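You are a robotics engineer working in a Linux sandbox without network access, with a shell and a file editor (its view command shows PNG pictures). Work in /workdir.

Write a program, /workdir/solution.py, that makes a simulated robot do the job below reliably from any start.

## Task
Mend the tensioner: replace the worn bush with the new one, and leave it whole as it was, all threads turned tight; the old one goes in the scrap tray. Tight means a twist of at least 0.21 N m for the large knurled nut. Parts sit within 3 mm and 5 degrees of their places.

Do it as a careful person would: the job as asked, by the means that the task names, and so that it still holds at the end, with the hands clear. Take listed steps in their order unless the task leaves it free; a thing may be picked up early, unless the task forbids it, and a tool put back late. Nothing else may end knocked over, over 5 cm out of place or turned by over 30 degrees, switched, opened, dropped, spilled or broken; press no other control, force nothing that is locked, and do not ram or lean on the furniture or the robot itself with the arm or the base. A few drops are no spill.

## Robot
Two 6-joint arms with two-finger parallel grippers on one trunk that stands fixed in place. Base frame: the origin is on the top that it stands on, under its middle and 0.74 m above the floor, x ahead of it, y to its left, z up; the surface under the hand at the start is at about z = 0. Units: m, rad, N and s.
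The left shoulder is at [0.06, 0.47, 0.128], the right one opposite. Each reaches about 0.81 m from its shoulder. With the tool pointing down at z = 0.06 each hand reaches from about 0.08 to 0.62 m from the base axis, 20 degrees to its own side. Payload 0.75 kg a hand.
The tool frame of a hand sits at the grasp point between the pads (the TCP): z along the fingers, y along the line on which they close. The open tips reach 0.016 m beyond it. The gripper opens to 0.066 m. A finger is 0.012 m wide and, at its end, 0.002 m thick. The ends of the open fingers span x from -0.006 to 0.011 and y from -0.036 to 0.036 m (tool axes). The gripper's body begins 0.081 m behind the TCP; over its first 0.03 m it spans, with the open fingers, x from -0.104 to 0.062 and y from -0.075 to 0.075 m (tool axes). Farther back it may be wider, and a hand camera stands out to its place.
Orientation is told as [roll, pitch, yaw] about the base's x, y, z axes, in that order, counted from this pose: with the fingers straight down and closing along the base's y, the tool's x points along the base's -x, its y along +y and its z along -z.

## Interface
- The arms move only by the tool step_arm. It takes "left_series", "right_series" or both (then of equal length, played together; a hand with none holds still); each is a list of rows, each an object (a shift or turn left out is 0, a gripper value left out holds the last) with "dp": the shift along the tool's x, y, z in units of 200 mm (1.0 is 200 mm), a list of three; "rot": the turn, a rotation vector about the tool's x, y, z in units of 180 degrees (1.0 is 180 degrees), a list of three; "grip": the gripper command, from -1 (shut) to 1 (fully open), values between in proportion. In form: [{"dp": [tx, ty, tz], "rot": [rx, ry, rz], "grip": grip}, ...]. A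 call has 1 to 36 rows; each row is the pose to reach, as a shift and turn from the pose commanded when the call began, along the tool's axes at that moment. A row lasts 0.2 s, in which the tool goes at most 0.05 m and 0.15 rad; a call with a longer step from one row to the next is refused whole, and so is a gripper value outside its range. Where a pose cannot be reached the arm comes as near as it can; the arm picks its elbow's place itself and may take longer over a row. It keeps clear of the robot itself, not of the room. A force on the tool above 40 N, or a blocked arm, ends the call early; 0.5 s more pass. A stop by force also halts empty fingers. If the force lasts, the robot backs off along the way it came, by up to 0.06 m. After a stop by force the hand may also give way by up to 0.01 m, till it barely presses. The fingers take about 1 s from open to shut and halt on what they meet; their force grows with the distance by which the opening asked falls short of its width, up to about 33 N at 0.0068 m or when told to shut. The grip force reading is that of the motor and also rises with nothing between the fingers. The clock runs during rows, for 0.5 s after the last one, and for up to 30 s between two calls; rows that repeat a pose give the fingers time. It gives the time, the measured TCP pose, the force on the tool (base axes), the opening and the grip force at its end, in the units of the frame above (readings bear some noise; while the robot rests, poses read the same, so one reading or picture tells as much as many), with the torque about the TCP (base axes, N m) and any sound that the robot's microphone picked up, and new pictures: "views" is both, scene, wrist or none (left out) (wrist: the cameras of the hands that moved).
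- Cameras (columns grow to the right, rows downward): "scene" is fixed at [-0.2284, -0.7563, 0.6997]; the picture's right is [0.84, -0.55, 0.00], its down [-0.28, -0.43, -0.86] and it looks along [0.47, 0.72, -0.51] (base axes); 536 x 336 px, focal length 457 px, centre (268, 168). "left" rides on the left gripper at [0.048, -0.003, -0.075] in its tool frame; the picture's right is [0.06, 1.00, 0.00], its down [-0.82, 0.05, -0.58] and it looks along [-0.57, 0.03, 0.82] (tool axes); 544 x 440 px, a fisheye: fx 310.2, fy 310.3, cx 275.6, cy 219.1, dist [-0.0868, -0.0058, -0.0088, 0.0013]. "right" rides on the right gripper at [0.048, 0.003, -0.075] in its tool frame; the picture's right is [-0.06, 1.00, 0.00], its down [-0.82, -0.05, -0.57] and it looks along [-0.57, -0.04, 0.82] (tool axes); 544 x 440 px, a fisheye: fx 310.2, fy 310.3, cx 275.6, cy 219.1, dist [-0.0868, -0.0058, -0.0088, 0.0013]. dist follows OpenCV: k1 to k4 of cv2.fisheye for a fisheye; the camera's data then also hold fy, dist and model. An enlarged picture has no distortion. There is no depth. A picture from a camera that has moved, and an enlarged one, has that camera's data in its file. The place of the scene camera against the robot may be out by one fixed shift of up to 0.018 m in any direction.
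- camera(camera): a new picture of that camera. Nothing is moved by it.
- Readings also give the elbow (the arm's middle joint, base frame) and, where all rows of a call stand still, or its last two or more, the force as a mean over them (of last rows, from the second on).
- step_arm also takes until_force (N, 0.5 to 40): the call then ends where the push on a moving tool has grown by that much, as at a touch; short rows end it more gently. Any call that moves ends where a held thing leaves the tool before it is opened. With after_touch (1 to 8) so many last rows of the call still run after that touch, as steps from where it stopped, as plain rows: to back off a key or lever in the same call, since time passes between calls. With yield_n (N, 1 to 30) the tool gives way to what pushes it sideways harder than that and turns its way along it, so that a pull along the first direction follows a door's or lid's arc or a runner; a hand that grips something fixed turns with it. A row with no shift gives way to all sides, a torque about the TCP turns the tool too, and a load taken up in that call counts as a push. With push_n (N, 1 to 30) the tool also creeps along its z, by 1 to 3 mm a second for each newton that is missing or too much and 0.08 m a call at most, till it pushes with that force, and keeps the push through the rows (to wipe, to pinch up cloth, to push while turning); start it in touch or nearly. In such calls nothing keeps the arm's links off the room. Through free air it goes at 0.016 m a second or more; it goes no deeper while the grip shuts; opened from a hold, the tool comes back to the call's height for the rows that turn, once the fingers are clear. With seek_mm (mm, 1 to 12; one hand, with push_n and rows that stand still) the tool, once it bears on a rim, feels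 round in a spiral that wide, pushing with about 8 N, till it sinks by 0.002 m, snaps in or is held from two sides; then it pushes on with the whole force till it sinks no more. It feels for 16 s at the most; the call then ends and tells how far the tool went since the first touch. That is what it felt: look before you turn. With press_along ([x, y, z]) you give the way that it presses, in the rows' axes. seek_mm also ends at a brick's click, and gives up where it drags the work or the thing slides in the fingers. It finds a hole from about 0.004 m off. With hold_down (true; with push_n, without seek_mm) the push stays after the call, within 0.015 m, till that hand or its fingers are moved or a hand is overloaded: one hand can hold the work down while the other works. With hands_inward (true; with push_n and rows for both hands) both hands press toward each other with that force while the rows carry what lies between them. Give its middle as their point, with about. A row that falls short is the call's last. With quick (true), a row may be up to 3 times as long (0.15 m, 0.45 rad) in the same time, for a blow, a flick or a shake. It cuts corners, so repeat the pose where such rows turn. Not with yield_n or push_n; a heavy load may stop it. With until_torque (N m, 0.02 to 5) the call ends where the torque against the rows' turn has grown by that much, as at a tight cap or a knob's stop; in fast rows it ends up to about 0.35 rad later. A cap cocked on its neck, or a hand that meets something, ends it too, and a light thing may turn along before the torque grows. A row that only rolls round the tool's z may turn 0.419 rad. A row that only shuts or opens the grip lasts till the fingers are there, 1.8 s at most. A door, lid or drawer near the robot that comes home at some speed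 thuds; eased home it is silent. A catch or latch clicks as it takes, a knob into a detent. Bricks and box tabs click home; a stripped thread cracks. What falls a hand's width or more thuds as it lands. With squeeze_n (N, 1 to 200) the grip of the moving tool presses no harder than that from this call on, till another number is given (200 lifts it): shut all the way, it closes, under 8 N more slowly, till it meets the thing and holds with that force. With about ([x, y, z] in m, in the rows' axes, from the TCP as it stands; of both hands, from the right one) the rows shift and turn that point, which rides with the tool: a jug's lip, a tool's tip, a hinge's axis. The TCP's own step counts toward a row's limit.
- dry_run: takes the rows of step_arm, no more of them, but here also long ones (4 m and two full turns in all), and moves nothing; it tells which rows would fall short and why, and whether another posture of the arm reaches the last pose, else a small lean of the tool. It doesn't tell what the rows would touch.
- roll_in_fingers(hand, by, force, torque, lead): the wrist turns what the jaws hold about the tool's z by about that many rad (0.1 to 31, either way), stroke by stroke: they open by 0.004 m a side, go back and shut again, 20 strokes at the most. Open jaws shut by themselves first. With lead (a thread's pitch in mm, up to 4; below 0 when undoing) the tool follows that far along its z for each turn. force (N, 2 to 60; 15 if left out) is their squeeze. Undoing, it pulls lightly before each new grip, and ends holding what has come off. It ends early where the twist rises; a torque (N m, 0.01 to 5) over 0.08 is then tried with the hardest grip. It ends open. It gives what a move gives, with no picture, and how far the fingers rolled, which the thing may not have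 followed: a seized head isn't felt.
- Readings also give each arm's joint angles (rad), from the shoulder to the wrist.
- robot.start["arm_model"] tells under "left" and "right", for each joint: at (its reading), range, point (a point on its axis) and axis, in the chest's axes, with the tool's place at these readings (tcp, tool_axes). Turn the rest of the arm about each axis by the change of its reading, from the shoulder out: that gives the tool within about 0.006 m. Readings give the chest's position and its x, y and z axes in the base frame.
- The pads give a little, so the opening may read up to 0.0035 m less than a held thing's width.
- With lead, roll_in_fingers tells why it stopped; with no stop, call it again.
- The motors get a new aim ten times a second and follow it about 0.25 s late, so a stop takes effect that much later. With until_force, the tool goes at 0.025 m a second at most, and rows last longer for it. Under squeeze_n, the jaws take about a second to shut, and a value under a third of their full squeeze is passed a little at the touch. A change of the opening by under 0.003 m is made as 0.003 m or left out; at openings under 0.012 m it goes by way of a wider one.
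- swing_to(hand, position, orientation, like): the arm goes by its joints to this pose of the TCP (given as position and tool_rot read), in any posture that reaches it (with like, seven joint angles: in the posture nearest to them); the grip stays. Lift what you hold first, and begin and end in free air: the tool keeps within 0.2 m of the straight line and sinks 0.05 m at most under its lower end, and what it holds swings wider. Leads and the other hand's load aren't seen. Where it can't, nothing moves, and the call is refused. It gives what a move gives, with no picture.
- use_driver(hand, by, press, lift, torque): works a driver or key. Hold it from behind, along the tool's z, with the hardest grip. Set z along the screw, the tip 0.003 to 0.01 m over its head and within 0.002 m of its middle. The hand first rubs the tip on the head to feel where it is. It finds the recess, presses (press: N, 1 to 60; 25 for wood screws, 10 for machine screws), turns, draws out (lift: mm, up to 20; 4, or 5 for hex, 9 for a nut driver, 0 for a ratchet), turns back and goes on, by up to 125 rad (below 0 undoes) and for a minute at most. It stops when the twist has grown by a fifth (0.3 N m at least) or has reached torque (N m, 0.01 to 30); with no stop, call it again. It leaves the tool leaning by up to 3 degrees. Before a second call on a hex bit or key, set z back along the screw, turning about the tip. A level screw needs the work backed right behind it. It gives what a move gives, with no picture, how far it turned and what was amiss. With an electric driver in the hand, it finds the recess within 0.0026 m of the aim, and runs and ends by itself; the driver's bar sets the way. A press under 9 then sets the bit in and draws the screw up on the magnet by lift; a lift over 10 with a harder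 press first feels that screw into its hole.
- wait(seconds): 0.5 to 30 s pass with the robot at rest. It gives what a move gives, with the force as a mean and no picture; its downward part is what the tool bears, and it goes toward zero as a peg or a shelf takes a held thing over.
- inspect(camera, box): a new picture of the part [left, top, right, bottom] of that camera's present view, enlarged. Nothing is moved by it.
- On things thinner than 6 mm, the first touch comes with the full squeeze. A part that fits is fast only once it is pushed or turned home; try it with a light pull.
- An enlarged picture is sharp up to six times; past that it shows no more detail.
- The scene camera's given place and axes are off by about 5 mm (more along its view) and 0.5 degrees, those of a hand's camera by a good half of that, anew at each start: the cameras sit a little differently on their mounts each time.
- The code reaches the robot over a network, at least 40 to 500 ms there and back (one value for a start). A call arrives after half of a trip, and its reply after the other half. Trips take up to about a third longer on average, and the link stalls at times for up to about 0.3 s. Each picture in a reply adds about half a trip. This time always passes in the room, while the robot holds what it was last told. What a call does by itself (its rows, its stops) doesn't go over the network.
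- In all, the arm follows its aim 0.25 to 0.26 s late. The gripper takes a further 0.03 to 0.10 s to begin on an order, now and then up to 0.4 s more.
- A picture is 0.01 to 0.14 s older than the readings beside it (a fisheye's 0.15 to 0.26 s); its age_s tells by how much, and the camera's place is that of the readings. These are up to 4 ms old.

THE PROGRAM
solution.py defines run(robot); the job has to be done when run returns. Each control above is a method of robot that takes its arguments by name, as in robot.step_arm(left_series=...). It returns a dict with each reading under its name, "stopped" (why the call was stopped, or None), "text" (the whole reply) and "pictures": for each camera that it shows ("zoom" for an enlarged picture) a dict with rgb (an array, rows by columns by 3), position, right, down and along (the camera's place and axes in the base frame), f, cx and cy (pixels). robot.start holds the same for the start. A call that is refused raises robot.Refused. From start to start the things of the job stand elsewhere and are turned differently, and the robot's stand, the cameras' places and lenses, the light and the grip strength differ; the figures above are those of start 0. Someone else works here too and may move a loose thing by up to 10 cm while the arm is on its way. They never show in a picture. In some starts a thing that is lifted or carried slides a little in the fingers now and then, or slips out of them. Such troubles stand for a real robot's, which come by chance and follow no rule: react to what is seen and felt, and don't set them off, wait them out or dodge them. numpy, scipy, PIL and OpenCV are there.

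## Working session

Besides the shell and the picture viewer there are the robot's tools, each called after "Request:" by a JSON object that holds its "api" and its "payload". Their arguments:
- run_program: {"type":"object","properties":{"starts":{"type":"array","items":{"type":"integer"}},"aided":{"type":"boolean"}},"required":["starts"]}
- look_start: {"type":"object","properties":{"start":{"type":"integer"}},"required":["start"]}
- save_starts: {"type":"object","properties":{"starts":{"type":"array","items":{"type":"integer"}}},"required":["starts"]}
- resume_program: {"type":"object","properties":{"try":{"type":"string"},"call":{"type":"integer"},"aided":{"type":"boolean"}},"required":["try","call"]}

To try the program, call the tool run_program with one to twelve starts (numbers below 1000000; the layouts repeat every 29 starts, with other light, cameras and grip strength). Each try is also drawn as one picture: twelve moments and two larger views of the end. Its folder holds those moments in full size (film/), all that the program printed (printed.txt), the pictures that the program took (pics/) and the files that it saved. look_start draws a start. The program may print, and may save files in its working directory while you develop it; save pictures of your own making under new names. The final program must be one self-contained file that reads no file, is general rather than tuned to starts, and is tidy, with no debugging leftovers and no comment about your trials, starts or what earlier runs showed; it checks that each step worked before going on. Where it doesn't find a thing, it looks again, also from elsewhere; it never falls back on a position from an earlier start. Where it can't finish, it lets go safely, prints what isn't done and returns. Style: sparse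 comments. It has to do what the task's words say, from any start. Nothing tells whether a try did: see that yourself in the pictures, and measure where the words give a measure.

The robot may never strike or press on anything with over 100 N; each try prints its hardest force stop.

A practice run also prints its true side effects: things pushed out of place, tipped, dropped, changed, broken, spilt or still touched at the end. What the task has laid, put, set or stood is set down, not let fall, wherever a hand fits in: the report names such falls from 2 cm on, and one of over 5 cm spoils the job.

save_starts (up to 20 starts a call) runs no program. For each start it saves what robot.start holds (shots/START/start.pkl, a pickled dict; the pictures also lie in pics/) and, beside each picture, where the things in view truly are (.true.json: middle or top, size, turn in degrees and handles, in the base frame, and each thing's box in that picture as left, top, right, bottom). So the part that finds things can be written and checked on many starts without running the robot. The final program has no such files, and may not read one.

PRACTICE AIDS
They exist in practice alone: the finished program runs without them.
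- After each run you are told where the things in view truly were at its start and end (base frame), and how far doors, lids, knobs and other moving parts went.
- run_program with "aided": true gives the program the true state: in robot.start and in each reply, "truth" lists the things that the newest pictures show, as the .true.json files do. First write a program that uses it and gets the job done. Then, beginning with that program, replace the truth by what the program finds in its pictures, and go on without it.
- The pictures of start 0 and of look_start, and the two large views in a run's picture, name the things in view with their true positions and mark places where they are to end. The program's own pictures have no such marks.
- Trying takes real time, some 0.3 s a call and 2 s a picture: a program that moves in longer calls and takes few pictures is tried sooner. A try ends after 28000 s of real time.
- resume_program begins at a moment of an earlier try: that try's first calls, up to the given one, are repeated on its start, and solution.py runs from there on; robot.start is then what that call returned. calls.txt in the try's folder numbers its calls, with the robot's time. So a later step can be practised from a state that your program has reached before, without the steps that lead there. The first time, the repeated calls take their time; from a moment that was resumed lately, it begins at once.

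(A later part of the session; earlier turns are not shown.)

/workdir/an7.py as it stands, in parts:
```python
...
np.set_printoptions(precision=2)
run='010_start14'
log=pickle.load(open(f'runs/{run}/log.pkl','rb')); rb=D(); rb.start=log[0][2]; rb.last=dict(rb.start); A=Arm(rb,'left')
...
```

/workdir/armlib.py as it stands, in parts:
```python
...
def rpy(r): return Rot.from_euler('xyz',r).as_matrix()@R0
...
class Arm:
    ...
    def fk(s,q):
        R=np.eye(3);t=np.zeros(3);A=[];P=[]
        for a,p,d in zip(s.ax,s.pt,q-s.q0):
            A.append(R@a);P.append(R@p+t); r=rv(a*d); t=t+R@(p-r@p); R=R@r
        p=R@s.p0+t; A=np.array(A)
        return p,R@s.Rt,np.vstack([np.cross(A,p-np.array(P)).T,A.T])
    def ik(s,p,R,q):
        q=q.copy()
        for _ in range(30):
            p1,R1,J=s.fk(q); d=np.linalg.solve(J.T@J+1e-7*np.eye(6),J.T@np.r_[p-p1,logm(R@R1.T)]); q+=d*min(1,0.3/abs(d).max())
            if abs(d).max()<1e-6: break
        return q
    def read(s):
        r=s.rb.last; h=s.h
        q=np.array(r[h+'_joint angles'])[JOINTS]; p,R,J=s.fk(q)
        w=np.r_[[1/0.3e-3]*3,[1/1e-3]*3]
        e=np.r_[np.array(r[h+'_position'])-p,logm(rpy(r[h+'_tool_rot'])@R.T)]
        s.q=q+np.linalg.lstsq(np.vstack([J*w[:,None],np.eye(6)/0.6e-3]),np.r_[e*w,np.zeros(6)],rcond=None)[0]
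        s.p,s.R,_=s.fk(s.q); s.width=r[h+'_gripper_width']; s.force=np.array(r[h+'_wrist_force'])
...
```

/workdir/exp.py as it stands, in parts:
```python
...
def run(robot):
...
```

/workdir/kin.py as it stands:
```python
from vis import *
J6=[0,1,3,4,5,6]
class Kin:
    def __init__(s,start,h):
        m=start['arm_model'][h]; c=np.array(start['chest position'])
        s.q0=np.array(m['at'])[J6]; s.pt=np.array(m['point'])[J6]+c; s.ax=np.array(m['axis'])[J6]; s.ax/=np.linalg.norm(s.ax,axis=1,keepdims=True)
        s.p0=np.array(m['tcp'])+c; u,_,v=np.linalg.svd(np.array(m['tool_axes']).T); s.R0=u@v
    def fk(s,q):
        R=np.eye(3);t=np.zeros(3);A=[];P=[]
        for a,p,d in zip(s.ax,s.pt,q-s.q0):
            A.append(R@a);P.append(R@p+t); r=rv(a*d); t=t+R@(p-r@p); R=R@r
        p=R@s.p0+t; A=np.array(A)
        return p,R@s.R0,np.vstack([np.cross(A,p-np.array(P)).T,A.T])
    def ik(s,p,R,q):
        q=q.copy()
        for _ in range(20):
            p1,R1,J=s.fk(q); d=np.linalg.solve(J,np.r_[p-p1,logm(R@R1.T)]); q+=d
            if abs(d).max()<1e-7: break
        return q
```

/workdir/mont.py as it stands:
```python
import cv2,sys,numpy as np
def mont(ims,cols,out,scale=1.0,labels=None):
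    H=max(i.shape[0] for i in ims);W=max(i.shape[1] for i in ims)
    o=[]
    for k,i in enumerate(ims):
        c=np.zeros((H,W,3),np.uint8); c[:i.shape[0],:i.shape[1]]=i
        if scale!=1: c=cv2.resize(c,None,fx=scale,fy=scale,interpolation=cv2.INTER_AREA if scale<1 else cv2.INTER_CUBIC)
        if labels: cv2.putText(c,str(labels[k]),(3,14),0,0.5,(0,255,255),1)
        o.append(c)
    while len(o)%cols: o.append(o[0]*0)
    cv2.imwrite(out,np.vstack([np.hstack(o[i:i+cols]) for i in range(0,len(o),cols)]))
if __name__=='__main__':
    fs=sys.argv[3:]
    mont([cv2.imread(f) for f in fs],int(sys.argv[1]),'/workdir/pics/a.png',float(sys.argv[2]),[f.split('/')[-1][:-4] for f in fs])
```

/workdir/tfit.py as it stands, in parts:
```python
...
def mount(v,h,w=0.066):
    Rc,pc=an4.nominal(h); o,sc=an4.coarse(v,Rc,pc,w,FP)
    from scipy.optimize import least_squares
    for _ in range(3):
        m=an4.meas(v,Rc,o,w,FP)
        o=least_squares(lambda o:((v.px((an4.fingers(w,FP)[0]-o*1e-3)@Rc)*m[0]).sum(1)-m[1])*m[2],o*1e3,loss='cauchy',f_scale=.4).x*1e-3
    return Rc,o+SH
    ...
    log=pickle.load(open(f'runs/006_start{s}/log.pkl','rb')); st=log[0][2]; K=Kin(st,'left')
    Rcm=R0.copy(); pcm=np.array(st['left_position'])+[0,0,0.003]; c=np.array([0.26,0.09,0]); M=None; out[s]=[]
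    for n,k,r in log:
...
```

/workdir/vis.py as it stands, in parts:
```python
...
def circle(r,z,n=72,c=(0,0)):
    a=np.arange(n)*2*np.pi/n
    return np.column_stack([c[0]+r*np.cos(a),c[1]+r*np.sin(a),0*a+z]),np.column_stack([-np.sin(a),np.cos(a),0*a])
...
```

View /workdir/pics/a.png

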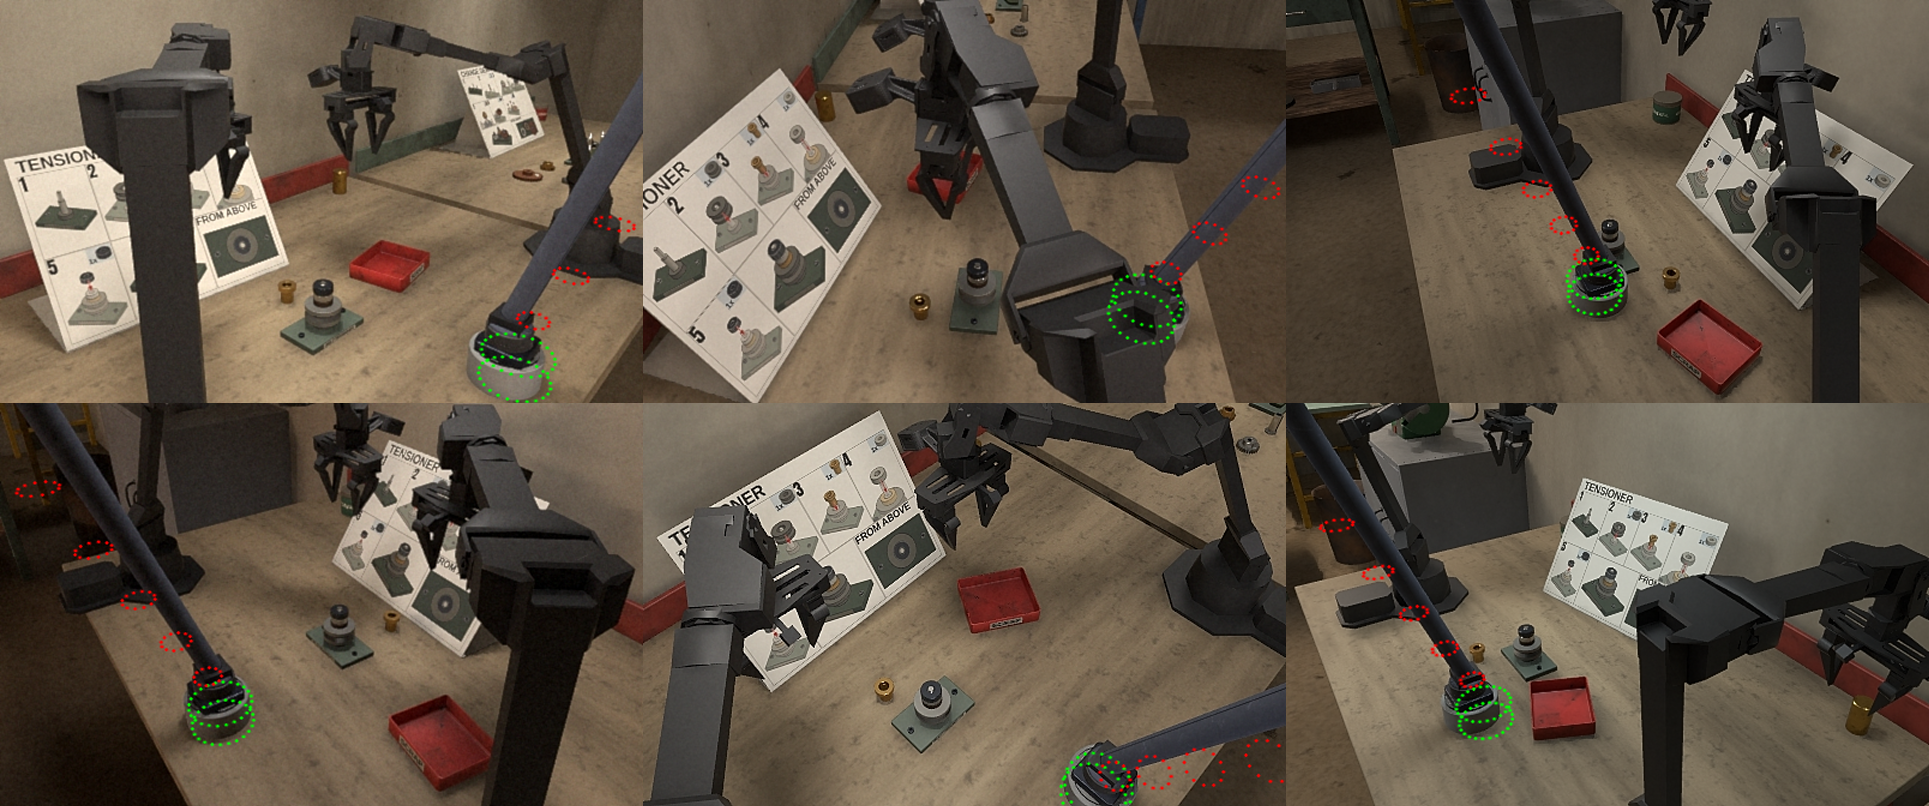

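```bash
cd /workdir; cat > an9.py <<'E'
from armlib import *
from scipy.spatial import cKDTree
import itertools
class D: pass
rb=D(); rb.start=pickle.load(open('shots/14/start.pkl','rb')); rb.last=dict(rb.start); As={h:Arm(rb,h) for h in('left','right')}
def box(x0,x1,y0,y1,z0,z1,d=9):
    g=[np.linspace(a,b,max(2,int(abs(b-a)/d)+1)) for a,b in((x0,x1),(y0,y1),(z0,z1))]
    P=np.stack(np.meshgrid(*g),-1).reshape(-1,3); k=((P==[x0,y0,z0])|(P==[x1,y1,z1])).any(1); return P[k]*1e-3
def hand(w):
    F=[]
    for z in np.linspace(-10,-75,8):
        t=min((16-z)/71,1)
        for s in(-1,1): F.append(box(-2-20*t,9+19*t,s*w/2,s*(w/2+2+23*t),z,z+.01))
    return np.vstack(F+[box(-25,30,-75,75,-108,-75),box(36,62,-12,12,-90,-65),box(-104,-60,-22,22,-145,-110),box(-80,-60,-22,22,-110,-100),box(-60,-20,-15,15,-145,-120),box(-25,25,-28,28,-240,-108)])
def pose(az,tilt,flip):
    a=np.array([np.cos(az),np.sin(az),0]); z=np.sin(tilt)*a-np.cos(tilt)*UP; x=-(np.cos(tilt)*a+np.sin(tilt)*UP)*(-1 if flip else 1)
    return np.column_stack([x,np.cross(z,x),z])
def aik(A,p,R):
    w=p-R[:,2]*0.2197-A.pt[1]; az=np.arctan2(w[1],w[0])
    d=np.linalg.norm(w)
    if d>0.6: return None
    q=A.ik(A.pt[1]+w-UP*0.2197,rpy([0,0,az]),np.array([-az,0.2,1.2,0,1.7,0]))
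    # forearm direction
    J=A.fk(q)[2]; f=J[3:,3]; y=J[3:,4]; z=R[:,2]
    q5=np.arccos(np.clip(abs(f@z),0,1))
    n=np.cross(f*np.sign(f@w),z); n/=np.linalg.norm(n); q4=np.arctan2(np.cross(y,n)@f,y@n); q7=np.arctan2(np.cross(n,R[:,1])@-z,n@R[:,1])
    return q5,q4,q7,d
Cs=[np.array([x,y,0]) for x,y in((.06,.09),(.11,-.01),(.11,.09),(.16,.09),(.21,.04),(.26,.09),(.26,-.01),(.31,.04),(.31,.09))]
def env(P,c):
    ax=np.column_stack([-0.3*np.maximum(P[:,2]-0.07,0),0*P[:,0]]); m=np.linalg.norm(P[:,:2]-ax,axis=1)-np.where(P[:,2]<0.09,0.045,0.022)
    l=min((0.12+0.5*P[:,2]-(P[:,:2]-c[:2])@[np.cos(a),np.sin(a)]).min() for a in(-.3,0,.3))
    return m.min(),l
cand={}
for h,w,z,azs in(('left',58,0.036,range(-140,-20,10)),('right',44,0.0515,range(40,140,10))):
    H=hand(w); cand[h]=[]
    for az,t,f in itertools.product(azs,range(20,71,5),(0,1)):
        R=pose(np.radians(az),np.radians(t),f); p=UP*z-R@[(-0.002 if f else 0.0085),0,0.016]; P=H@R.T+p
        low=P[np.linalg.norm(P[:,:2],axis=1)>0.05][:,2].min()
        K=[aik(As[h],c+p,R) for c in Cs]
        if any(k is None for k in K) or low<0.04: continue
        K=np.array(K); E=np.array([env(P+c,c) for c in Cs])
        if np.degrees(K[:,0].min())>17 and abs(K[:,2]).max()<2.85 and E.min()>0.012: cand[h].append((az,t,f,P,np.degrees(K[:,0].min()),np.degrees(abs(K[:,1]).max()),abs(K[:,2]).max(),K[:,3].max(),low,*E.min(0)))
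    print(h,len(cand[h]))
    for c in cand[h]: print(c[:3],np.round(c[4:],3))
out=[]
for l in cand['left']:
    T=cKDTree(l[3])
    for r in cand['right']: out.append((min(T.query(r[3]+UP*dz)[0].min() for dz in(0,0.02,0.04,0.07)),l[:3],r[:3]))
out.sort(reverse=True)
for o in out[:40]: print(o)
E
python3 an9.py 2>&1 | tail -150
```

```text
left 61
(-140, 20, 0) [45.83  24.669  1.778  0.52   0.074  0.035  0.086]
(-140, 20, 1) [45.566 24.923  1.818  0.519  0.074  0.035  0.043]
(-140, 25, 0) [44.307 32.422  1.859  0.516  0.071  0.037  0.08 ]
(-140, 25, 1) [44.102 32.858  1.699  0.515  0.071  0.037  0.031]
(-140, 30, 0) [43.808 41.026  1.936  0.512  0.068  0.04   0.074]
(-140, 30, 1) [43.673 41.513  1.571  0.511  0.068  0.04   0.018]
(-140, 35, 0) [44.394 49.614  2.007  0.508  0.059  0.042  0.065]
(-140, 40, 0) [46.031 57.714  2.081  0.505  0.057  0.045  0.056]
(-140, 45, 0) [48.603 64.968  2.169  0.503  0.054  0.047  0.034]
(-140, 50, 0) [51.943 71.189  2.283  0.503  0.047  0.05   0.013]
(-130, 20, 0) [41.647 24.285  1.627  0.509  0.074  0.03   0.087]
(-130, 20, 1) [41.278 24.573  2.008  0.506  0.074  0.03   0.051]
(-130, 25, 0) [38.842 32.212  1.725  0.501  0.071  0.032  0.08 ]
(-130, 25, 1) [38.538 32.701  1.872  0.498  0.071  0.032  0.039]
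(-130, 30, 0) [37.181 41.714  1.821  0.493  0.068  0.034  0.073]
(-130, 30, 1) [36.976 42.527  1.722  0.491  0.068  0.034  0.028]
(-130, 35, 0) [36.901 52.651  1.914  0.487  0.059  0.036  0.067]
(-130, 35, 1) [36.821 53.556  1.557  0.485  0.059  0.036  0.015]
(-130, 40, 0) [38.097 63.408  2.011  0.481  0.057  0.039  0.057]
(-130, 45, 0) [40.684 73.126  2.131  0.475  0.054  0.041  0.046]
(-130, 50, 0) [44.435 81.303  2.294  0.473  0.047  0.043  0.025]
(-120, 20, 0) [37.854 23.414  1.466  0.497  0.074  0.027  0.086]
(-120, 20, 1) [37.363 23.653  2.241  0.494  0.074  0.027  0.063]
(-120, 25, 0) [33.617 31.612  1.581  0.486  0.071  0.028  0.081]
(-120, 25, 1) [33.178 32.156  2.073  0.483  0.071  0.028  0.052]
(-120, 30, 0) [30.487 41.433  1.698  0.476  0.068  0.03   0.074]
(-120, 30, 1) [30.16  42.339  1.904  0.473  0.068  0.03   0.041]
(-120, 35, 0) [28.989 54.448  1.816  0.466  0.059  0.032  0.067]
(-120, 35, 1) [28.847 55.97   1.702  0.463  0.059  0.032  0.031]
(-120, 40, 0) [29.546 69.464  1.941  0.457  0.057  0.033  0.057]
(-120, 40, 1) [29.642 71.078  1.478  0.454  0.057  0.033  0.019]
(-120, 45, 0) [32.21  83.2    2.104  0.449  0.054  0.035  0.048]
(-120, 50, 0) [36.65  94.288  2.335  0.443  0.047  0.037  0.039]
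(-110, 20, 0) [34.746 22.465  1.292  0.488  0.074  0.025  0.086]
(-110, 20, 1) [34.131 22.819  2.51   0.483  0.074  0.025  0.078]
(-110, 25, 0) [29.042 30.334  1.422  0.474  0.071  0.026  0.08 ]
(-110, 25, 1) [28.434 30.795  2.35   0.469  0.071  0.026  0.068]
(-110, 30, 0) [24.108 40.554  1.562  0.46   0.068  0.027  0.074]
(-110, 30, 1) [23.582 41.559  2.136  0.456  0.068  0.027  0.058]
(-110, 35, 0) [20.794 54.263  1.708  0.447  0.059  0.028  0.067]
(-110, 35, 1) [20.5   55.986  1.897  0.443  0.059  0.028  0.049]
(-110, 40, 0) [20.288 75.744  1.867  0.435  0.057  0.029  0.061]
(-110, 40, 1) [20.404 78.686  1.595  0.432  0.057  0.029  0.04 ]
(-110, 45, 0) [23.159 96.941  2.14   0.424  0.054  0.03   0.052]
(-110, 45, 1) [23.72  99.436  1.333  0.421  0.053  0.03   0.029]
(-110, 50, 0) [ 28.751 112.176   2.437   0.414   0.047   0.032   0.044]
(-100, 20, 0) [32.669 20.852  1.1    0.479  0.074  0.024  0.087]
(-100, 20, 1) [31.956 21.23   2.814  0.474  0.074  0.024  0.086]
(-100, 25, 0) [25.764 28.695  1.241  0.463  0.071  0.025  0.082]
(-100, 25, 1) [24.994 29.34   2.715  0.458  0.071  0.025  0.081]
(-100, 30, 0) [18.974 38.634  1.404  0.447  0.068  0.025  0.076]
(-100, 30, 1) [18.181 39.487  2.533  0.442  0.068  0.025  0.075]
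(-100, 50, 0) [ 20.192 139.359   2.679   0.39    0.047   0.028   0.053]
(-90, 20, 0) [31.932 18.176  0.885  0.473  0.074  0.022  0.09 ]
(-90, 25, 0) [24.543 26.033  1.029  0.454  0.071  0.022  0.086]
(-80, 20, 0) [32.142 14.125  0.646  0.469  0.074  0.016  0.096]
(-80, 25, 0) [24.764 21.197  0.774  0.449  0.071  0.016  0.093]
(-80, 30, 0) [17.113 31.3    0.958  0.429  0.068  0.016  0.09 ]
(-40, 20, 0) [38.241 24.251  1.314  0.476  0.074  0.014  0.116]
(-40, 20, 1) [37.551 24.605  2.659  0.47   0.074  0.014  0.116]
(-30, 20, 0) [41.472 24.796  1.495  0.483  0.074  0.017  0.119]
right 24
(70, 20, 0) [41.461  9.565  0.478  0.561  0.097  0.018  0.112]
(80, 20, 0) [ 40.308 175.551   0.385   0.563   0.097   0.019   0.104]
(120, 20, 0) [47.969 20.388  1.223  0.592  0.097  0.017  0.094]
(120, 20, 1) [47.395 20.625  2.429  0.589  0.097  0.017  0.071]
(120, 25, 0) [43.542 26.895  1.331  0.582  0.094  0.016  0.089]
(120, 25, 1) [43.02  27.198  2.335  0.578  0.094  0.016  0.059]
(120, 30, 0) [39.954 34.15   1.451  0.571  0.084  0.016  0.082]
(120, 30, 1) [39.516 34.918  2.212  0.568  0.084  0.016  0.049]
(120, 35, 0) [37.506 44.551  1.579  0.561  0.081  0.015  0.074]
(120, 35, 1) [37.19  45.521  2.051  0.558  0.081  0.015  0.038]
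(120, 40, 0) [34.859 56.073  1.711  0.552  0.078  0.013  0.065]
(120, 40, 1) [34.367 57.179  1.848  0.549  0.078  0.013  0.026]
(120, 45, 0) [32.685 67.81   1.842  0.544  0.071  0.012  0.056]
(120, 45, 1) [32.415 68.938  1.609  0.541  0.068  0.012  0.015]
(130, 25, 0) [48.931 27.572  1.492  0.596  0.094  0.024  0.088]
(130, 25, 1) [48.54  28.     2.124  0.593  0.094  0.024  0.047]
(130, 30, 0) [46.676 35.603  1.593  0.589  0.084  0.024  0.081]
(130, 30, 1) [46.361 36.132  2.003  0.586  0.084  0.024  0.036]
(130, 35, 0) [45.434 44.276  1.696  0.582  0.081  0.023  0.075]
(130, 35, 1) [45.21  44.88   1.859  0.58   0.081  0.023  0.023]
(130, 40, 0) [44.022 53.208  1.799  0.576  0.078  0.023  0.065]
(130, 45, 0) [42.801 61.93   1.898  0.57   0.071  0.022  0.053]
(130, 50, 0) [42.968 70.014  2.047  0.565  0.063  0.022  0.033]
(130, 55, 0) [44.481 77.178  2.189  0.561  0.054  0.021  0.013]
(np.float64(0.007898763578820309), (-110, 45, 1), (70, 20, 0))
(np.float64(0.006231263594657964), (-40, 20, 1), (130, 55, 0))
(np.float64(0.005495558555453536), (-110, 40, 1), (70, 20, 0))
(np.float64(0.00456807388639193), (-40, 20, 1), (130, 50, 0))
(np.float64(0.004454875382527738), (-110, 50, 0), (120, 30, 1))
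(np.float64(0.004454875382527729), (-100, 50, 0), (130, 30, 1))
(np.float64(0.004067533250967866), (-100, 50, 0), (120, 20, 1))
(np.float64(0.004021657725288464), (-80, 30, 0), (130, 55, 0))
(np.float64(0.004003297833953714), (-100, 50, 0), (130, 35, 1))
(np.float64(0.004003297833953708), (-110, 50, 0), (120, 35, 1))
(np.float64(0.004000765171228067), (-100, 50, 0), (130, 35, 0))
(np.float64(0.0040007651712280655), (-110, 50, 0), (120, 35, 0))
(np.float64(0.003976257905988398), (-40, 20, 1), (130, 45, 0))
(np.float64(0.0039723368434226546), (-110, 40, 1), (80, 20, 0))
(np.float64(0.00397233684342265), (-120, 40, 1), (70, 20, 0))
(np.float64(0.003754929746917927), (-110, 50, 0), (120, 20, 1))
(np.float64(0.003562923444383365), (-100, 50, 0), (120, 25, 1))
(np.float64(0.00343070289541176), (-110, 50, 0), (130, 55, 0))
(np.float64(0.0033514280290594767), (-110, 45, 1), (120, 25, 1))
(np.float64(0.0033468067142655286), (-110, 50, 0), (120, 25, 1))
(np.float64(0.003346806714265526), (-100, 50, 0), (130, 25, 1))
(np.float64(0.0032785094405363147), (-100, 50, 0), (120, 35, 0))
(np.float64(0.003249713648076786), (-110, 45, 1), (120, 25, 0))
(np.float64(0.0032251602744629315), (-100, 50, 0), (120, 35, 1))
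(np.float64(0.0031671084327172406), (-120, 45, 0), (130, 50, 0))
(np.float64(0.00312014050689456), (-110, 40, 1), (120, 45, 0))
(np.float64(0.0030529746820843846), (-110, 40, 1), (120, 45, 1))
(np.float64(0.0030259445853917702), (-110, 50, 0), (130, 25, 1))
(np.float64(0.003025944585391762), (-120, 50, 0), (120, 25, 1))
(np.float64(0.0030076394938674434), (-110, 45, 1), (80, 20, 0))
(np.float64(0.0029854682316103037), (-120, 50, 0), (120, 30, 1))
(np.float64(0.0029854682316102794), (-110, 50, 0), (130, 30, 1))
(np.float64(0.002939098955288916), (-100, 50, 0), (120, 45, 0))
(np.float64(0.0029125400601493776), (-90, 25, 0), (130, 55, 0))
(np.float64(0.002885173056756032), (-100, 50, 0), (120, 45, 1))
(np.float64(0.002883251918073018), (-110, 45, 0), (120, 40, 1))
(np.float64(0.0028507983666482156), (-110, 50, 0), (120, 30, 0))
(np.float64(0.0028507983666482095), (-100, 50, 0), (130, 30, 0))
(np.float64(0.0028162256741120577), (-100, 25, 1), (80, 20, 0))
(np.float64(0.00281622567411204), (-110, 25, 1), (70, 20, 0))
```

```bash
cd /workdir; python3 - <<'E'
src=open('an9.py').read().split("cand={}")[0]
exec(src)
HL,HR=hand(58),hand(44)
def pts(H,az,t,f,z):
    R=pose(np.radians(az),np.radians(t),f); p=UP*z-R@[(-0.002 if f else 0.0085),0,0.016]; return p,R,H@R.T+p
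def clear(l,r):
    PL=pts(HL,*l,0.036)[2]; PR=pts(HR,*r,0.0515)[2]; T=cKDTree(PL[np.linalg.norm(PL-[0,0,.04],axis=1)>0.06])
    return [round(T.query(PR+UP*dz)[0].min()*1e3) for dz in(0,0.02,0.04,0.07)]
for l,r in(((-90,50,0),(90,45,0)),((-90,55,0),(90,45,0)),((-90,55,0),(90,35,0)),((-90,55,0),(110,40,0)),((-70,55,0),(110,40,0)),((-110,50,0),(110,45,0)),((-110,50,0),(70,45,0)),((-110,45,1),(70,30,0)),((-110,45,1),(90,30,0)),((-110,45,1),(90,40,0)),((-110,45,1),(110,40,0)),((-90,45,1),(90,30,0)),((-60,45,1),(90,30,0)),((-60,45,1),(110,30,0)),((-90,55,0),(110,35,1)),((-90,60,0),(90,35,0)),((-90,60,0),(110,35,0))):
    o=[]
    for h,H,k,z in(('left',HL,l,.036),('right',HR,r,.0515)):
        p,R,P=pts(H,*k,z); K=[aik(As[h],c+p,R) for c in Cs]; E=np.array([env(P+c,c) for c in Cs])
        o.append(([None if k is None else int(np.degrees(k[0])) for k in K],np.round(E.min(0)*1e3),round(P[np.linalg.norm(P[:,:2],axis=1)>0.05][:,2].min()*1e3)))
    print(l,r,clear(l,r),*o)
E
```

```text
(-90, 50, 0) (90, 45, 0) [28, 33, 43, 46] ([18, 13, 20, 24, 24, 32, 24, 32, 36], array([23., 63.]), 47) ([75, 6, 9, 13, 17, 24, 24, 29, 29], array([-20.,  75.]), 71)
(-90, 55, 0) (90, 45, 0) [32, 38, 49, 55] ([29, 21, 29, 32, 30, 37, 29, 36, 40], array([23., 58.]), 39) ([75, 6, 9, 13, 17, 24, 24, 29, 29], array([-20.,  75.]), 71)
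(-90, 55, 0) (90, 35, 0) [27, 33, 45, 49] ([29, 21, 29, 32, 30, 37, 29, 36, 40], array([23., 58.]), 39) ([68, 17, 25, 27, 27, 35, 29, 36, 40], array([-16.,  85.]), 81)
(-90, 55, 0) (110, 40, 0) [21, 26, 39, 43] ([29, 21, 29, 32, 30, 37, 29, 36, 40], array([23., 58.]), 39) ([26, 27, 30, 35, 39, 46, 44, 50, 52], array([ 4., 68.]), 78)
(-70, 55, 0) (110, 40, 0) [29, 36, 47, 52] ([36, 25, 31, 28, 23, 26, 17, 22, 27], array([-5., 85.]), 39) ([26, 27, 30, 35, 39, 46, 44, 50, 52], array([ 4., 68.]), 78)
(-110, 50, 0) (110, 45, 0) [11, 14, 26, 27] ([28, 29, 34, 39, 41, 49, 44, 51, 53], array([32., 44.]), 47) ([22, 27, 27, 33, 38, 44, 44, 49, 50], array([ 1., 60.]), 71)
(-110, 50, 0) (70, 45, 0) [28, 33, 43, 46] ([28, 29, 34, 39, 41, 49, 44, 51, 53], array([32., 44.]), 47) ([22, 61, 75, 13, 5, 11, 4, 10, 14], array([-29.,  99.]), 71)
(-110, 45, 1) (70, 30, 0) [18, 21, 17, 20] ([23, 26, 30, 36, 38, 46, 42, 49, 51], array([30., 29.]), 53) ([38, 49, 65, 35, 30, 37, 27, 34, 40], array([  6., 108.]), 84)
(-110, 45, 1) (90, 30, 0) [9, 12, 12, 15] ([23, 26, 30, 36, 38, 46, 42, 49, 51], array([30., 29.]), 53) ([65, 25, 33, 35, 33, 42, 34, 42, 47], array([-9., 89.]), 84)
(-110, 45, 1) (90, 40, 0) [15, 16, 17, 19] ([23, 26, 30, 36, 38, 46, 42, 49, 51], array([30., 29.]), 53) ([71, 10, 17, 20, 21, 28, 26, 31, 34], array([-20.,  80.]), 78)
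(-110, 45, 1) (110, 40, 0) [4, 7, 12, 13] ([23, 26, 30, 36, 38, 46, 42, 49, 51], array([30., 29.]), 53) ([26, 27, 30, 35, 39, 46, 44, 50, 52], array([ 4., 68.]), 78)
(-90, 45, 1) (90, 30, 0) [18, 21, 17, 20] ([10, 7, 13, 18, 20, 28, 23, 30, 33], array([23., 67.]), 53) ([65, 25, 33, 35, 33, 42, 34, 42, 47], array([-9., 89.]), 84)
(-60, 45, 1) (90, 30, 0) [3, 7, 9, 11] ([32, 24, 25, 18, 12, 7, 7, 2, 6], array([-21., 107.]), 53) ([65, 25, 33, 35, 33, 42, 34, 42, 47], array([-9., 89.]), 84)
(-60, 45, 1) (110, 30, 0) [14, 16, 14, 18] ([32, 24, 25, 18, 12, 7, 7, 2, 6], array([-21., 107.]), 53) ([38, 33, 41, 44, 44, 54, 47, 55, 60], array([ 5., 81.]), 84)
(-90, 55, 0) (110, 35, 1) [19, 24, 30, 38] ([29, 21, 29, 32, 30, 37, 29, 36, 40], array([23., 58.]), 39) ([30, 29, 34, 38, 40, 49, 44, 51, 55], array([ 4., 56.]), 81)
(-90, 60, 0) (90, 35, 0) [31, 39, 51, 59] ([40, 31, 40, 41, 38, 44, 35, 41, 46], array([24., 53.]), 30) ([68, 17, 25, 27, 27, 35, 29, 36, 40], array([-16.,  85.]), 81)
(-90, 60, 0) (110, 35, 0) [23, 29, 43, 49] ([40, 31, 40, 41, 38, 44, 35, 41, 46], array([24., 53.]), 30) ([31, 29, 35, 39, 41, 49, 45, 52, 55], array([ 4., 75.]), 81)
```

```bash
cd /workdir
mkdir -p src; cat > src/a_base.py <<'E'
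"""Replace the tensioner's worn bush with the new one and put the worn one in the scrap tray."""
import cv2
import numpy as np
from scipy.spatial.transform import Rotation

MM = 1e-3
UP = np.array([0.0, 0.0, 1.0])
EYE = np.eye(3)


class Failed(Exception):
    pass


def turn(w):
    return Rotation.from_rotvec(w).as_matrix()


def turn_of(R):
    return Rotation.from_matrix(R).as_rotvec()


def ortho(M):
    u, _, v = np.linalg.svd(M)
    return u @ v


def norm(v):
    return np.linalg.norm(v, axis=-1)


def unit(v):
    return v / (norm(v)[..., None] + 1e-12)


def flat(angle):
    return np.array([np.cos(angle), np.sin(angle), 0.0])


def bearing(v):
    return np.arctan2(v[1], v[0])


def tool(heading, tilt=0.0):
    """Tool axes with the fingers down, raised by tilt toward heading, and closing level across it."""
    return turn(UP * heading) @ turn([0, -tilt, 0]) @ np.diag([-1.0, 1.0, -1.0])


E
cat > src/b_shapes.py <<'E'
# ---------------------------------------------------------------- shapes

class Shape:
    """Upright round pieces (radius, foot, top, chamfer, bore radius, y) in mm, on a plate if given."""

    def __init__(self, *pieces, plate=None):
        self.pieces = np.array([p + (0,) * (6 - len(p)) for p in pieces], float).reshape(-1, 6) * MM
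        self.plate = plate

    def edges(self, eye):
        """Points and tangents of the edges seen from eye, with the number of their piece (plate: -1)."""
        out = []

        def add(P, T, k):
            out.append((P, np.broadcast_to(T, P.shape), np.full(len(P), k)))

        for k, (r, foot, top, ch, bore, y) in enumerate(self.pieces):
            mid = np.array([0, y, 0])
            to = eye - mid
            a = bearing(to) + np.linspace(0, 2 * np.pi, int(18 + r / MM * 1.6), endpoint=False)
            out_, along = np.c_[np.cos(a), np.sin(a), 0 * a], np.c_[-np.sin(a), np.cos(a), 0 * a]
            near = out_ @ to > r
            every = np.ones(len(a), bool)
            rings = [(r - ch, top, every), (r, top - ch, every), (r, foot + ch, near)]
            if bore:
                rings += [(bore + ch, top, every), (bore, top - ch, out_ @ to < bore)]
            for radius, z, seen in rings:
                add(mid + out_[seen] * radius + UP * z, along[seen], k)
            if norm(to[:2]) > 1.3 * r:
                for side in (-1, 1):
                    z = np.arange(foot + 2 * MM, top - 1.9 * MM, 2.5 * MM)
                    add(mid + r * flat(bearing(to) + side * np.arccos(r / norm(to[:2]))) + np.outer(z, UP), UP, k)
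        if self.plate:
            half = np.array(self.plate) * MM
            for axis, side in ((0, -1), (0, 1), (1, -1), (1, 1)):
                s = np.arange(-half[1 - axis] + 4 * MM, half[1 - axis] - 3 * MM, 2.5 * MM)
                z = 0 if eye[axis] * side > half[axis] else half[2]
                add(np.outer(s, EYE[1 - axis]) + EYE[axis] * side * half[axis] + UP * z, EYE[1 - axis], -1)
        P, T, K = (np.concatenate(x) for x in zip(*out))
        seen = ~self.hides(P, eye)
        return P[seen], T[seen], K[seen]

    def hides(self, P, eye):
        hidden, D = np.zeros(len(P), bool), eye - P
        dz = np.where(abs(D[:, 2]) < 1e-6, 1e-6, D[:, 2])
        for r, foot, top, ch, bore, y in self.pieces:
            Q = P[:, :2] - [0, y]
            t0, t1 = np.sort([(foot + ch / 2 - P[:, 2]) / dz, (top - ch / 2 - P[:, 2]) / dz], axis=0)
            t0, t1 = np.maximum(t0, 0), np.minimum(t1, 1)
            t = np.clip(-(Q * D[:, :2]).sum(1) / (D[:, :2] ** 2 + 1e-12).sum(1), t0, t1)
            in_bore = (norm(Q) < bore + ch) & (P[:, 2] > top - 1.5 * ch)
            hidden |= (t1 > t0) & (norm(Q + t[:, None] * D[:, :2]) < r - ch / 2) & ~in_bore
        return hidden


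def raised(piece, dz):
    return (piece[0], piece[1] + dz, piece[2] + dz) + piece[3:]


PLATE = (35, 60, 11.5)
BOLTS = [(5, 11.5, 17, 0.6, 2.2, y) for y in (-48, 48)]
SPINDLE = [(5, 59, 87, 1), (8, 24, 60, 1)]
PULLEY = [(29, 44, 50, 0.8), (29, 24, 30, 0.8), (20, 30, 44, 0.8)]
FLANGE, BARREL = (16, 24, 33, 0.8, 8.25), (11, 0, 24.5, 0.8)
COLLAR, NUT = (15, 0, 10, 0.8, 5.5), (16, 0, 14, 1, 5)
STACK = [raised(FLANGE, 26), raised(COLLAR, 60), raised(NUT, 70)]


def tensioner(parts):
    """The tensioner with so many of bush, collar and nut on it."""
    return Shape(*SPINDLE, *BOLTS, *PULLEY, *STACK[:parts], plate=PLATE)


E
cat > src/c_view.py <<'E'
# ---------------------------------------------------------------- pictures

class View:
    """A picture with its camera. shift corrects the camera's place; covers tells where fingers are."""

    def __init__(self, picture, shift=0.0, covers=None):
        self.rgb = picture['rgb']
        self.p = np.array(picture['position'], float) + shift
        self.R = ortho(np.column_stack([picture['right'], picture['down'], picture['along']]))
        self.f = np.array([picture['f'], picture.get('fy', picture['f'])])
        self.c = np.array([picture['cx'], picture['cy']]) - 0.5
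        self.dist = picture.get('dist')
        self.size = np.array(self.rgb.shape[1::-1])
        self.covers = covers
        self.log = np.log(cv2.GaussianBlur(self.rgb.astype('f4'), (0, 0), 0.9) + 8)

    def project(self, P):
        C = (P - self.p) @ self.R
        if self.dist is None:
            return C[..., :2] / np.maximum(C[..., 2:], 1e-4) * self.f + self.c
        r = norm(C[..., :2])[..., None] + 1e-12
        t = np.minimum(np.arctan2(r, C[..., 2:]), 1.4)
        return C[..., :2] / r * t * np.polyval([*self.dist[::-1], 1], t * t) * self.f + self.c

    def shows(self, P):
        uv = self.project(P)
        ok = ((uv > 3) & (uv < self.size - 4)).all(-1)
        if self.dist is not None:
            ok &= norm(uv - self.c) < 0.92 * self.f[0]
        return ok & ~self.covers(P - self.p) if self.covers else ok

    def sample(self, uv, image=None):
        image = self.log if image is None else image
        n = uv.size // 2
        rows = np.resize(uv.astype('f4'), (-(-n // 1024), 1024, 2))
        out = cv2.remap(image, rows, None, cv2.INTER_LINEAR, borderMode=cv2.BORDER_REPLICATE)
        return out.reshape((-1,) + image.shape[2:])[:n].reshape(uv.shape[:-1] + image.shape[2:])

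    def scale(self, p):
        return self.f[0] / norm(p - self.p)

    def outline(self, shape, R, p, only=None):
        """The shape's visible edge points at this pose, their pixels and their normals there."""
        P, T, K = shape.edges(R.T @ (self.p - p))
        W = P @ R.T + p
        ok = self.shows(W) & (True if only is None else only(K))
        P, W, T, K = P[ok], W[ok], T[ok], K[ok]
        uv = self.project(W)
        d = unit(self.project(W + T @ R.T * 1e-5) - uv)
        return P, K, uv, np.c_[d[:, 1], -d[:, 0]]

    def strength(self, uv, n, gap, image=None):
        g = norm(self.sample(uv + gap * n, image) - self.sample(uv - gap * n, image))
        return g * g / (g * g + 0.15 ** 2)

    def slide(self, shape, R, p, span, only=None, step=0.7 * MM):
        """The best level shift of the shape within span, by the edges it then lies on."""
        P, _, uv, n = self.outline(shape, R, p, only)
        if len(P) < 12:
            return np.zeros(3)
        every = len(P) // 160 + 1
        W, n = (P @ R.T + p)[::every], n[::every]
        g = np.arange(-span, span + step / 2, step)
        D = np.stack(np.meshgrid(g, g, [0]), -1).reshape(-1, 3) @ R.T
        blur = max(0.5, 0.4 * step * self.scale(p))
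        image = cv2.GaussianBlur(self.log, (0, 0), blur)
        uv, gap = self.project(W + D[:, None]), 1 + blur
        s = self.strength(uv, n, gap, image) - self.strength(uv, n[:, ::-1] * [1, -1], gap, image)
        return D[np.argmax((s * self.shows(W + D[:, None])).mean(1))]

    def crossings(self, uv, n, reach):
        """Offsets along n and strengths of the four clearest edges near each point."""
        k = np.arange(-np.ceil(reach) - 2, np.ceil(reach) + 2.1)
        line = uv[:, None] + k[:, None] * n[:, None]
        t = n[:, None, ::-1] * [1.5, -1.5]
        profile = (self.sample(line - t) + self.sample(line) + self.sample(line + t)) / 3
        g = norm(profile[:, 2:] - profile[:, :-2])
        a, b, c = g[:, :-2], g[:, 1:-1], g[:, 2:]
        off = k[2:-2] + 0.5 * (a - c) / np.minimum(a - 2 * b + c, -1e-6)
        peak = np.where((b >= a) & (b > c), b * b / (b * b + 0.1 ** 2), 0)
        best = np.argsort(-peak, 1)[:, :4]
        return np.take_along_axis(off, best, 1), np.take_along_axis(peak, best, 1)

    def fit(self, shape, R, p, reaches, prior, only=None):
        """Pull the shape onto the picture's edges. prior: rotation, place and their six spreads in its axes."""
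        R0, p0, spread = prior
        axes = np.kron(np.eye(2), R0)
        stiff = axes @ np.diag(1 / np.square(spread)) @ axes.T
        score = 0.0
        for reach in reaches:
            P, _, uv, n = self.outline(shape, R, p, only)
            if len(P) < 12:
                return R, p, 0.0
            px = MM * self.scale(p)
            off, peak = self.crossings(uv, n, max(3, reach * px))
            Q = P @ R.T
            J = np.column_stack([((self.project(Q + p + 1e-6 * a) - uv) * n).sum(1) * 1e6 for a in EYE])
            J = np.hstack([J, np.cross(Q, J)])
            x, pull = np.zeros(6), np.r_[p0 - p, turn_of(R0 @ R.T)]
            for sigma in np.maximum(np.geomspace(0.5, 0.2, 6) * reach * px, 0.8):
                e = off - (J @ x)[:, None]
                w = peak * np.exp(-0.5 * (e / sigma) ** 2)
                score = w.max(1).mean()
                w = w / (w.sum(1, keepdims=True) + 0.3) / (0.7 * px) ** 2
                x += np.linalg.solve(J.T @ (J * w.sum(1)[:, None]) + stiff, J.T @ (w * e).sum(1) + stiff @ (pull - x))
            R, p = turn(x[3:]) @ R, p + x[:3]
        return R, p, score

    def ground(self, R, p, span, step):
        """The level plane through p as a map of log colours, with what of it is seen."""
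        g = np.arange(-span, span + step / 2, step)
        W = np.stack(np.meshgrid(g, g, [0], indexing='ij'), -1)[:, :, 0] @ R.T + p
        return W, self.sample(self.project(W)), self.shows(W)


def box_kernel(half, yaw, step, band):
    """+1 just inside a rectangle's edge, -1 just outside."""
    n = int((norm(np.array(half)) + band) / step)
    x, y = np.mgrid[-n:n + 1, -n:n + 1] * step
    d = np.maximum(abs(x * np.cos(yaw) + y * np.sin(yaw)) - half[0], abs(y * np.cos(yaw) - x * np.sin(yaw)) - half[1])
    kernel = np.where(abs(d) < band, -np.sign(d), 0).astype('f4')
    return kernel / abs(kernel).sum()


def find_box(W, hue, half, yaws, step, band):
    found = []
    for yaw in yaws:
        m = cv2.filter2D(hue.astype('f4'), -1, box_kernel(half, yaw, step, band), borderType=cv2.BORDER_CONSTANT)
        i = np.unravel_index(m.argmax(), m.shape)
        found.append((float(m[i]), yaw, W[i]))
    return max(found, key=lambda f: f[0])


def fit_tensioner(view, parts, R, p):
    """The tensioner's pose in a hand's picture, from a guess good to some centimetres and degrees."""
    shape, step = tensioner(parts), 1.5 * MM
    W, colour, seen = view.ground(R, p + R[:, 2] * 0.012, 0.13, step)
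    if seen.sum() < 500:
        return R, p, 0.0
    green = colour[..., 1] - colour[..., 0]
    green = np.clip((green - np.percentile(green[seen], 25) - 0.2) / 0.08, -1, 1) * seen
    green[shape.hides(((W - p) @ R).reshape(-1, 3), R.T @ (view.p - p)).reshape(seen.shape)] = 0
    _, yaw, top = find_box(W, green, (0.035, 0.06), np.radians(np.arange(-9, 10, 3)), step, 0.01)
    prior = (R, p, [0.03, 0.03, 0.008, 0.05, 0.05, 0.06])
    R1, p1, _ = view.fit(shape, R @ turn(UP * yaw), top - R[:, 2] * 0.012, [5, 3], prior, lambda k: k < 0)
    p2 = p1 + view.slide(shape, R1, p1, 0.008, lambda k: (k >= 0) & (k != 2) & (k != 3))
    lean = turn(np.cross(R1[:, 2], p2 - p1) / 0.05)
    tries = [(R1, p1), (R1, p2), (lean @ R1, p1 - (p2 - p1) * 0.24)]
    return max((view.fit(shape, *t, [3, 1.5, 0.8], prior) for t in tries), key=lambda f: f[2])


E
cat > src/d_hand.py <<'E'
# ---------------------------------------------------------------- the fingers in a hand's picture

def finger_corners(width):
    """Outer edge, tip and inner edge of the +y finger, in the tool frame."""
    return np.array([[11.9, 11.3, -4], [8.5, 0, 16], [-1.8, 0, 16], [-10.1, 0, -34]]) * MM + [0, width / 2, 0]


def finger_cover(R, camera, width):
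    """Tells which sight lines (base axes) from the camera's place in the tool meet a finger."""
    walls = []
    for side in (-1, 1):
        V = finger_corners(width) * [1, side, 1] - camera
        N = unit(np.cross(V[:-1], V[1:]))
        walls.append(N * np.sign(N @ V.mean(0))[:, None] @ R.T)

    def covers(D):
        D = unit(D)
        return (D @ walls[0].T > -0.012).all(-1) | (D @ walls[1].T > -0.012).all(-1) | (D @ R[:, 2] < 0.4)
    return covers


def camera_shift(view, R, p, width):
    """How far the hand's camera sits off its given place (tool axes), from the fingers' outline."""
    P, T = [], []
    for side in (-1, 1):
        c = finger_corners(width) * [1, side, 1]
        for a, b, t0, t1 in ((c[0], c[1], 0.1, 0.9), (c[1], c[2], 0.15, 0.85), (c[2], c[3], 0.04, 0.5)):
            P += [a + t * (b - a) for t in np.linspace(t0, t1, 12)]
            T += [(b - a) * side] * 12
    W = np.array(P) @ R.T + p
    d = unit(view.project(W + np.array(T) @ R.T * 1e-3) - view.project(W))
    n = np.c_[d[:, 1], -d[:, 0]]
    grey, best = view.log.mean(2), np.zeros(3)
    for span, step, gap in ((12, 1, 3), (1.5, 0.25, 1.2), (0.5, 0.1, 1)):
        g = np.arange(-span, span + step / 2, step) * MM
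        S = best + np.stack(np.meshgrid(g, g, g), -1).reshape(-1, 3)
        uv = view.project(W - (S @ R.T)[:, None])
        light = np.exp(grey) if step < 1 else grey
        contrast = view.sample(uv - gap * n, light) - view.sample(uv + gap * n, light)
        score = np.tanh(contrast / (60 if step < 1 else 0.6)).mean(1)
        best = S[np.argmax(score)]
    return best


E
cat > dev.py <<'E'
import pickle,glob,sys,time
for _f in sorted(glob.glob('/workdir/src/*.py')): exec(compile(open(_f).read(),_f,'exec'))
from mont import mont
np.set_printoptions(precision=2,suppress=True,linewidth=200)
def rpy(r): return Rotation.from_euler('xyz',r).as_matrix()@np.diag([-1.,1,-1])
def draw(v,shape,R,p,gain=1.7,im=None,col=(0,255,0)):
    if im is None: im=np.clip(v.rgb[...,::-1]*gain,0,255).astype('u1').copy()
    for u in v.outline(shape,R,p)[2]: cv2.circle(im,tuple(np.round(u*16).astype(int)),10,col,-1,cv2.LINE_AA,4)
    return im
E
cat > t1.py <<'E'
from dev import *
import tfit,vis
D=[]
for s in range(0,29):
    st=pickle.load(open(f'shots/{s}/start.pkl','rb'))
    for h in('left','right'):
        v=View(st['pictures'][h]); R=rpy(st[h+'_tool_rot']); p=np.array(st[h+'_position']); t=time.time()
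        sh=camera_shift(v,R,p,0.066); t=time.time()-t; o=R.T@(v.p-p)+sh; o2=tfit.mount(vis.View(st['pictures'][h]),h)[1]
        D.append((o-o2)*1e3)
D=np.array(D); print(D.mean(0),D.std(0),abs(D).max(0),t)
E
python3 t1.py
```

```text
[-0.102 -0.079 -0.082] [0.097 0.119 0.187] [0.275 0.435 0.607] 0.13332247734069824
```

```bash
cd /workdir; cat >> dev.py <<'E'
def pics(run,shift=None):
    """yield (index, view, hand R, hand p, width, reply, hand) for hand pictures in a log"""
    log=pickle.load(open(f'/workdir/runs/{run}/log.pkl','rb')); last=dict(log[0][2]); s=int(run.split('start')[1]); st=pickle.load(open(f'/workdir/shots/{s%29}/start.pkl','rb')) if s<29 else log[0][2]
    SH={h:camera_shift(View(st['pictures'][h]),rpy(st[h+'_tool_rot']),np.array(st[h+'_position']),0.066) for h in('left','right')}
    for i,(n,k,r) in enumerate(log):
        if n=='note': continue
        if 'left_position' in r or 'right_position' in r: last.update(r)
        if n in('camera','inspect') and k['camera']!='scene':
            h=k['camera']; R=rpy(last[h+'_tool_rot']); p=np.array(last[h+'_position']); pic=r['pictures'].get('zoom') or r['pictures'][h]
            w=last[h+'_gripper_width']; cam=R.T@(np.array(pic['position'])-p)+SH[h]
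            yield i,View(pic,R@SH[h],finger_cover(R,cam,w)),R,p,w,r,h
E
cat > t2.py <<'E'
from dev import *
ims=[];lab=[]; c=np.array([0.26,0.09,0]); S={}
for i,v,R,p,w,r,h in pics('010_start14'):
    if v.dist is not None or norm(p[:2]-c[:2])>0.02: continue
    print(i,p,w)
    S[i]=(v,R,p,w)
pickle.dump(list(S),open('/tmp/s.pkl','wb'))
for i,(v,R,p,w) in S.items():
    parts={0:2,1:2,2:2,3:2,4:1,5:1,6:1}.get(list(S).index(i))
    if parts is None or w<0.04: continue
    t=time.time(); R1,p1,sc=fit_tensioner(v,parts,EYE,c); print(i,parts,np.degrees(turn_of(R1)),(p1-c)*1e3,(p1+R1[:,2]*0.07-c)*1e3,sc,time.time()-t)
    ims.append(draw(v,tensioner(parts),R1,p1)); lab.append(i)
mont(ims,2,'pics/a.png',1.7,lab)
E
python3 t2.py
```

```text
12 [0.26 0.08 0.13] 0.0304
19 [0.26 0.09 0.11] 0.0304
51 [0.26 0.08 0.11] 0.0476
58 [0.26 0.08 0.08] 0.0476
69 [0.26 0.08 0.13] 0.0288
104 [0.26 0.08 0.11] 0.0476
111 [0.26 0.09 0.06] 0.0476
122 [0.26 0.09 0.11] 0.0308
157 [0.26 0.08 0.11] 0.048
51 2 [-1.24 -1.67 -1.62] [ 1.   -7.09 -1.37] [-1.02 -5.55 68.58] 0.5849051867735917 0.10857939720153809
58 2 [-0.47  1.9   6.88] [-6.84  7.37  3.86] [-4.57  8.09 73.82] 0.18464399732612913 0.10181689262390137
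104 1 [-1.25 -1.62 -1.63] [ 0.72 -7.31 -1.37] [-1.23 -5.76 68.59] 0.5483821096362097 0.09710192680358887
111 1 [ 9.9   6.19 -1.51] [-2.18  9.78 -7.91] [ 5.18 -2.33 60.64] 0.20955139795925953 0.09581422805786133
```

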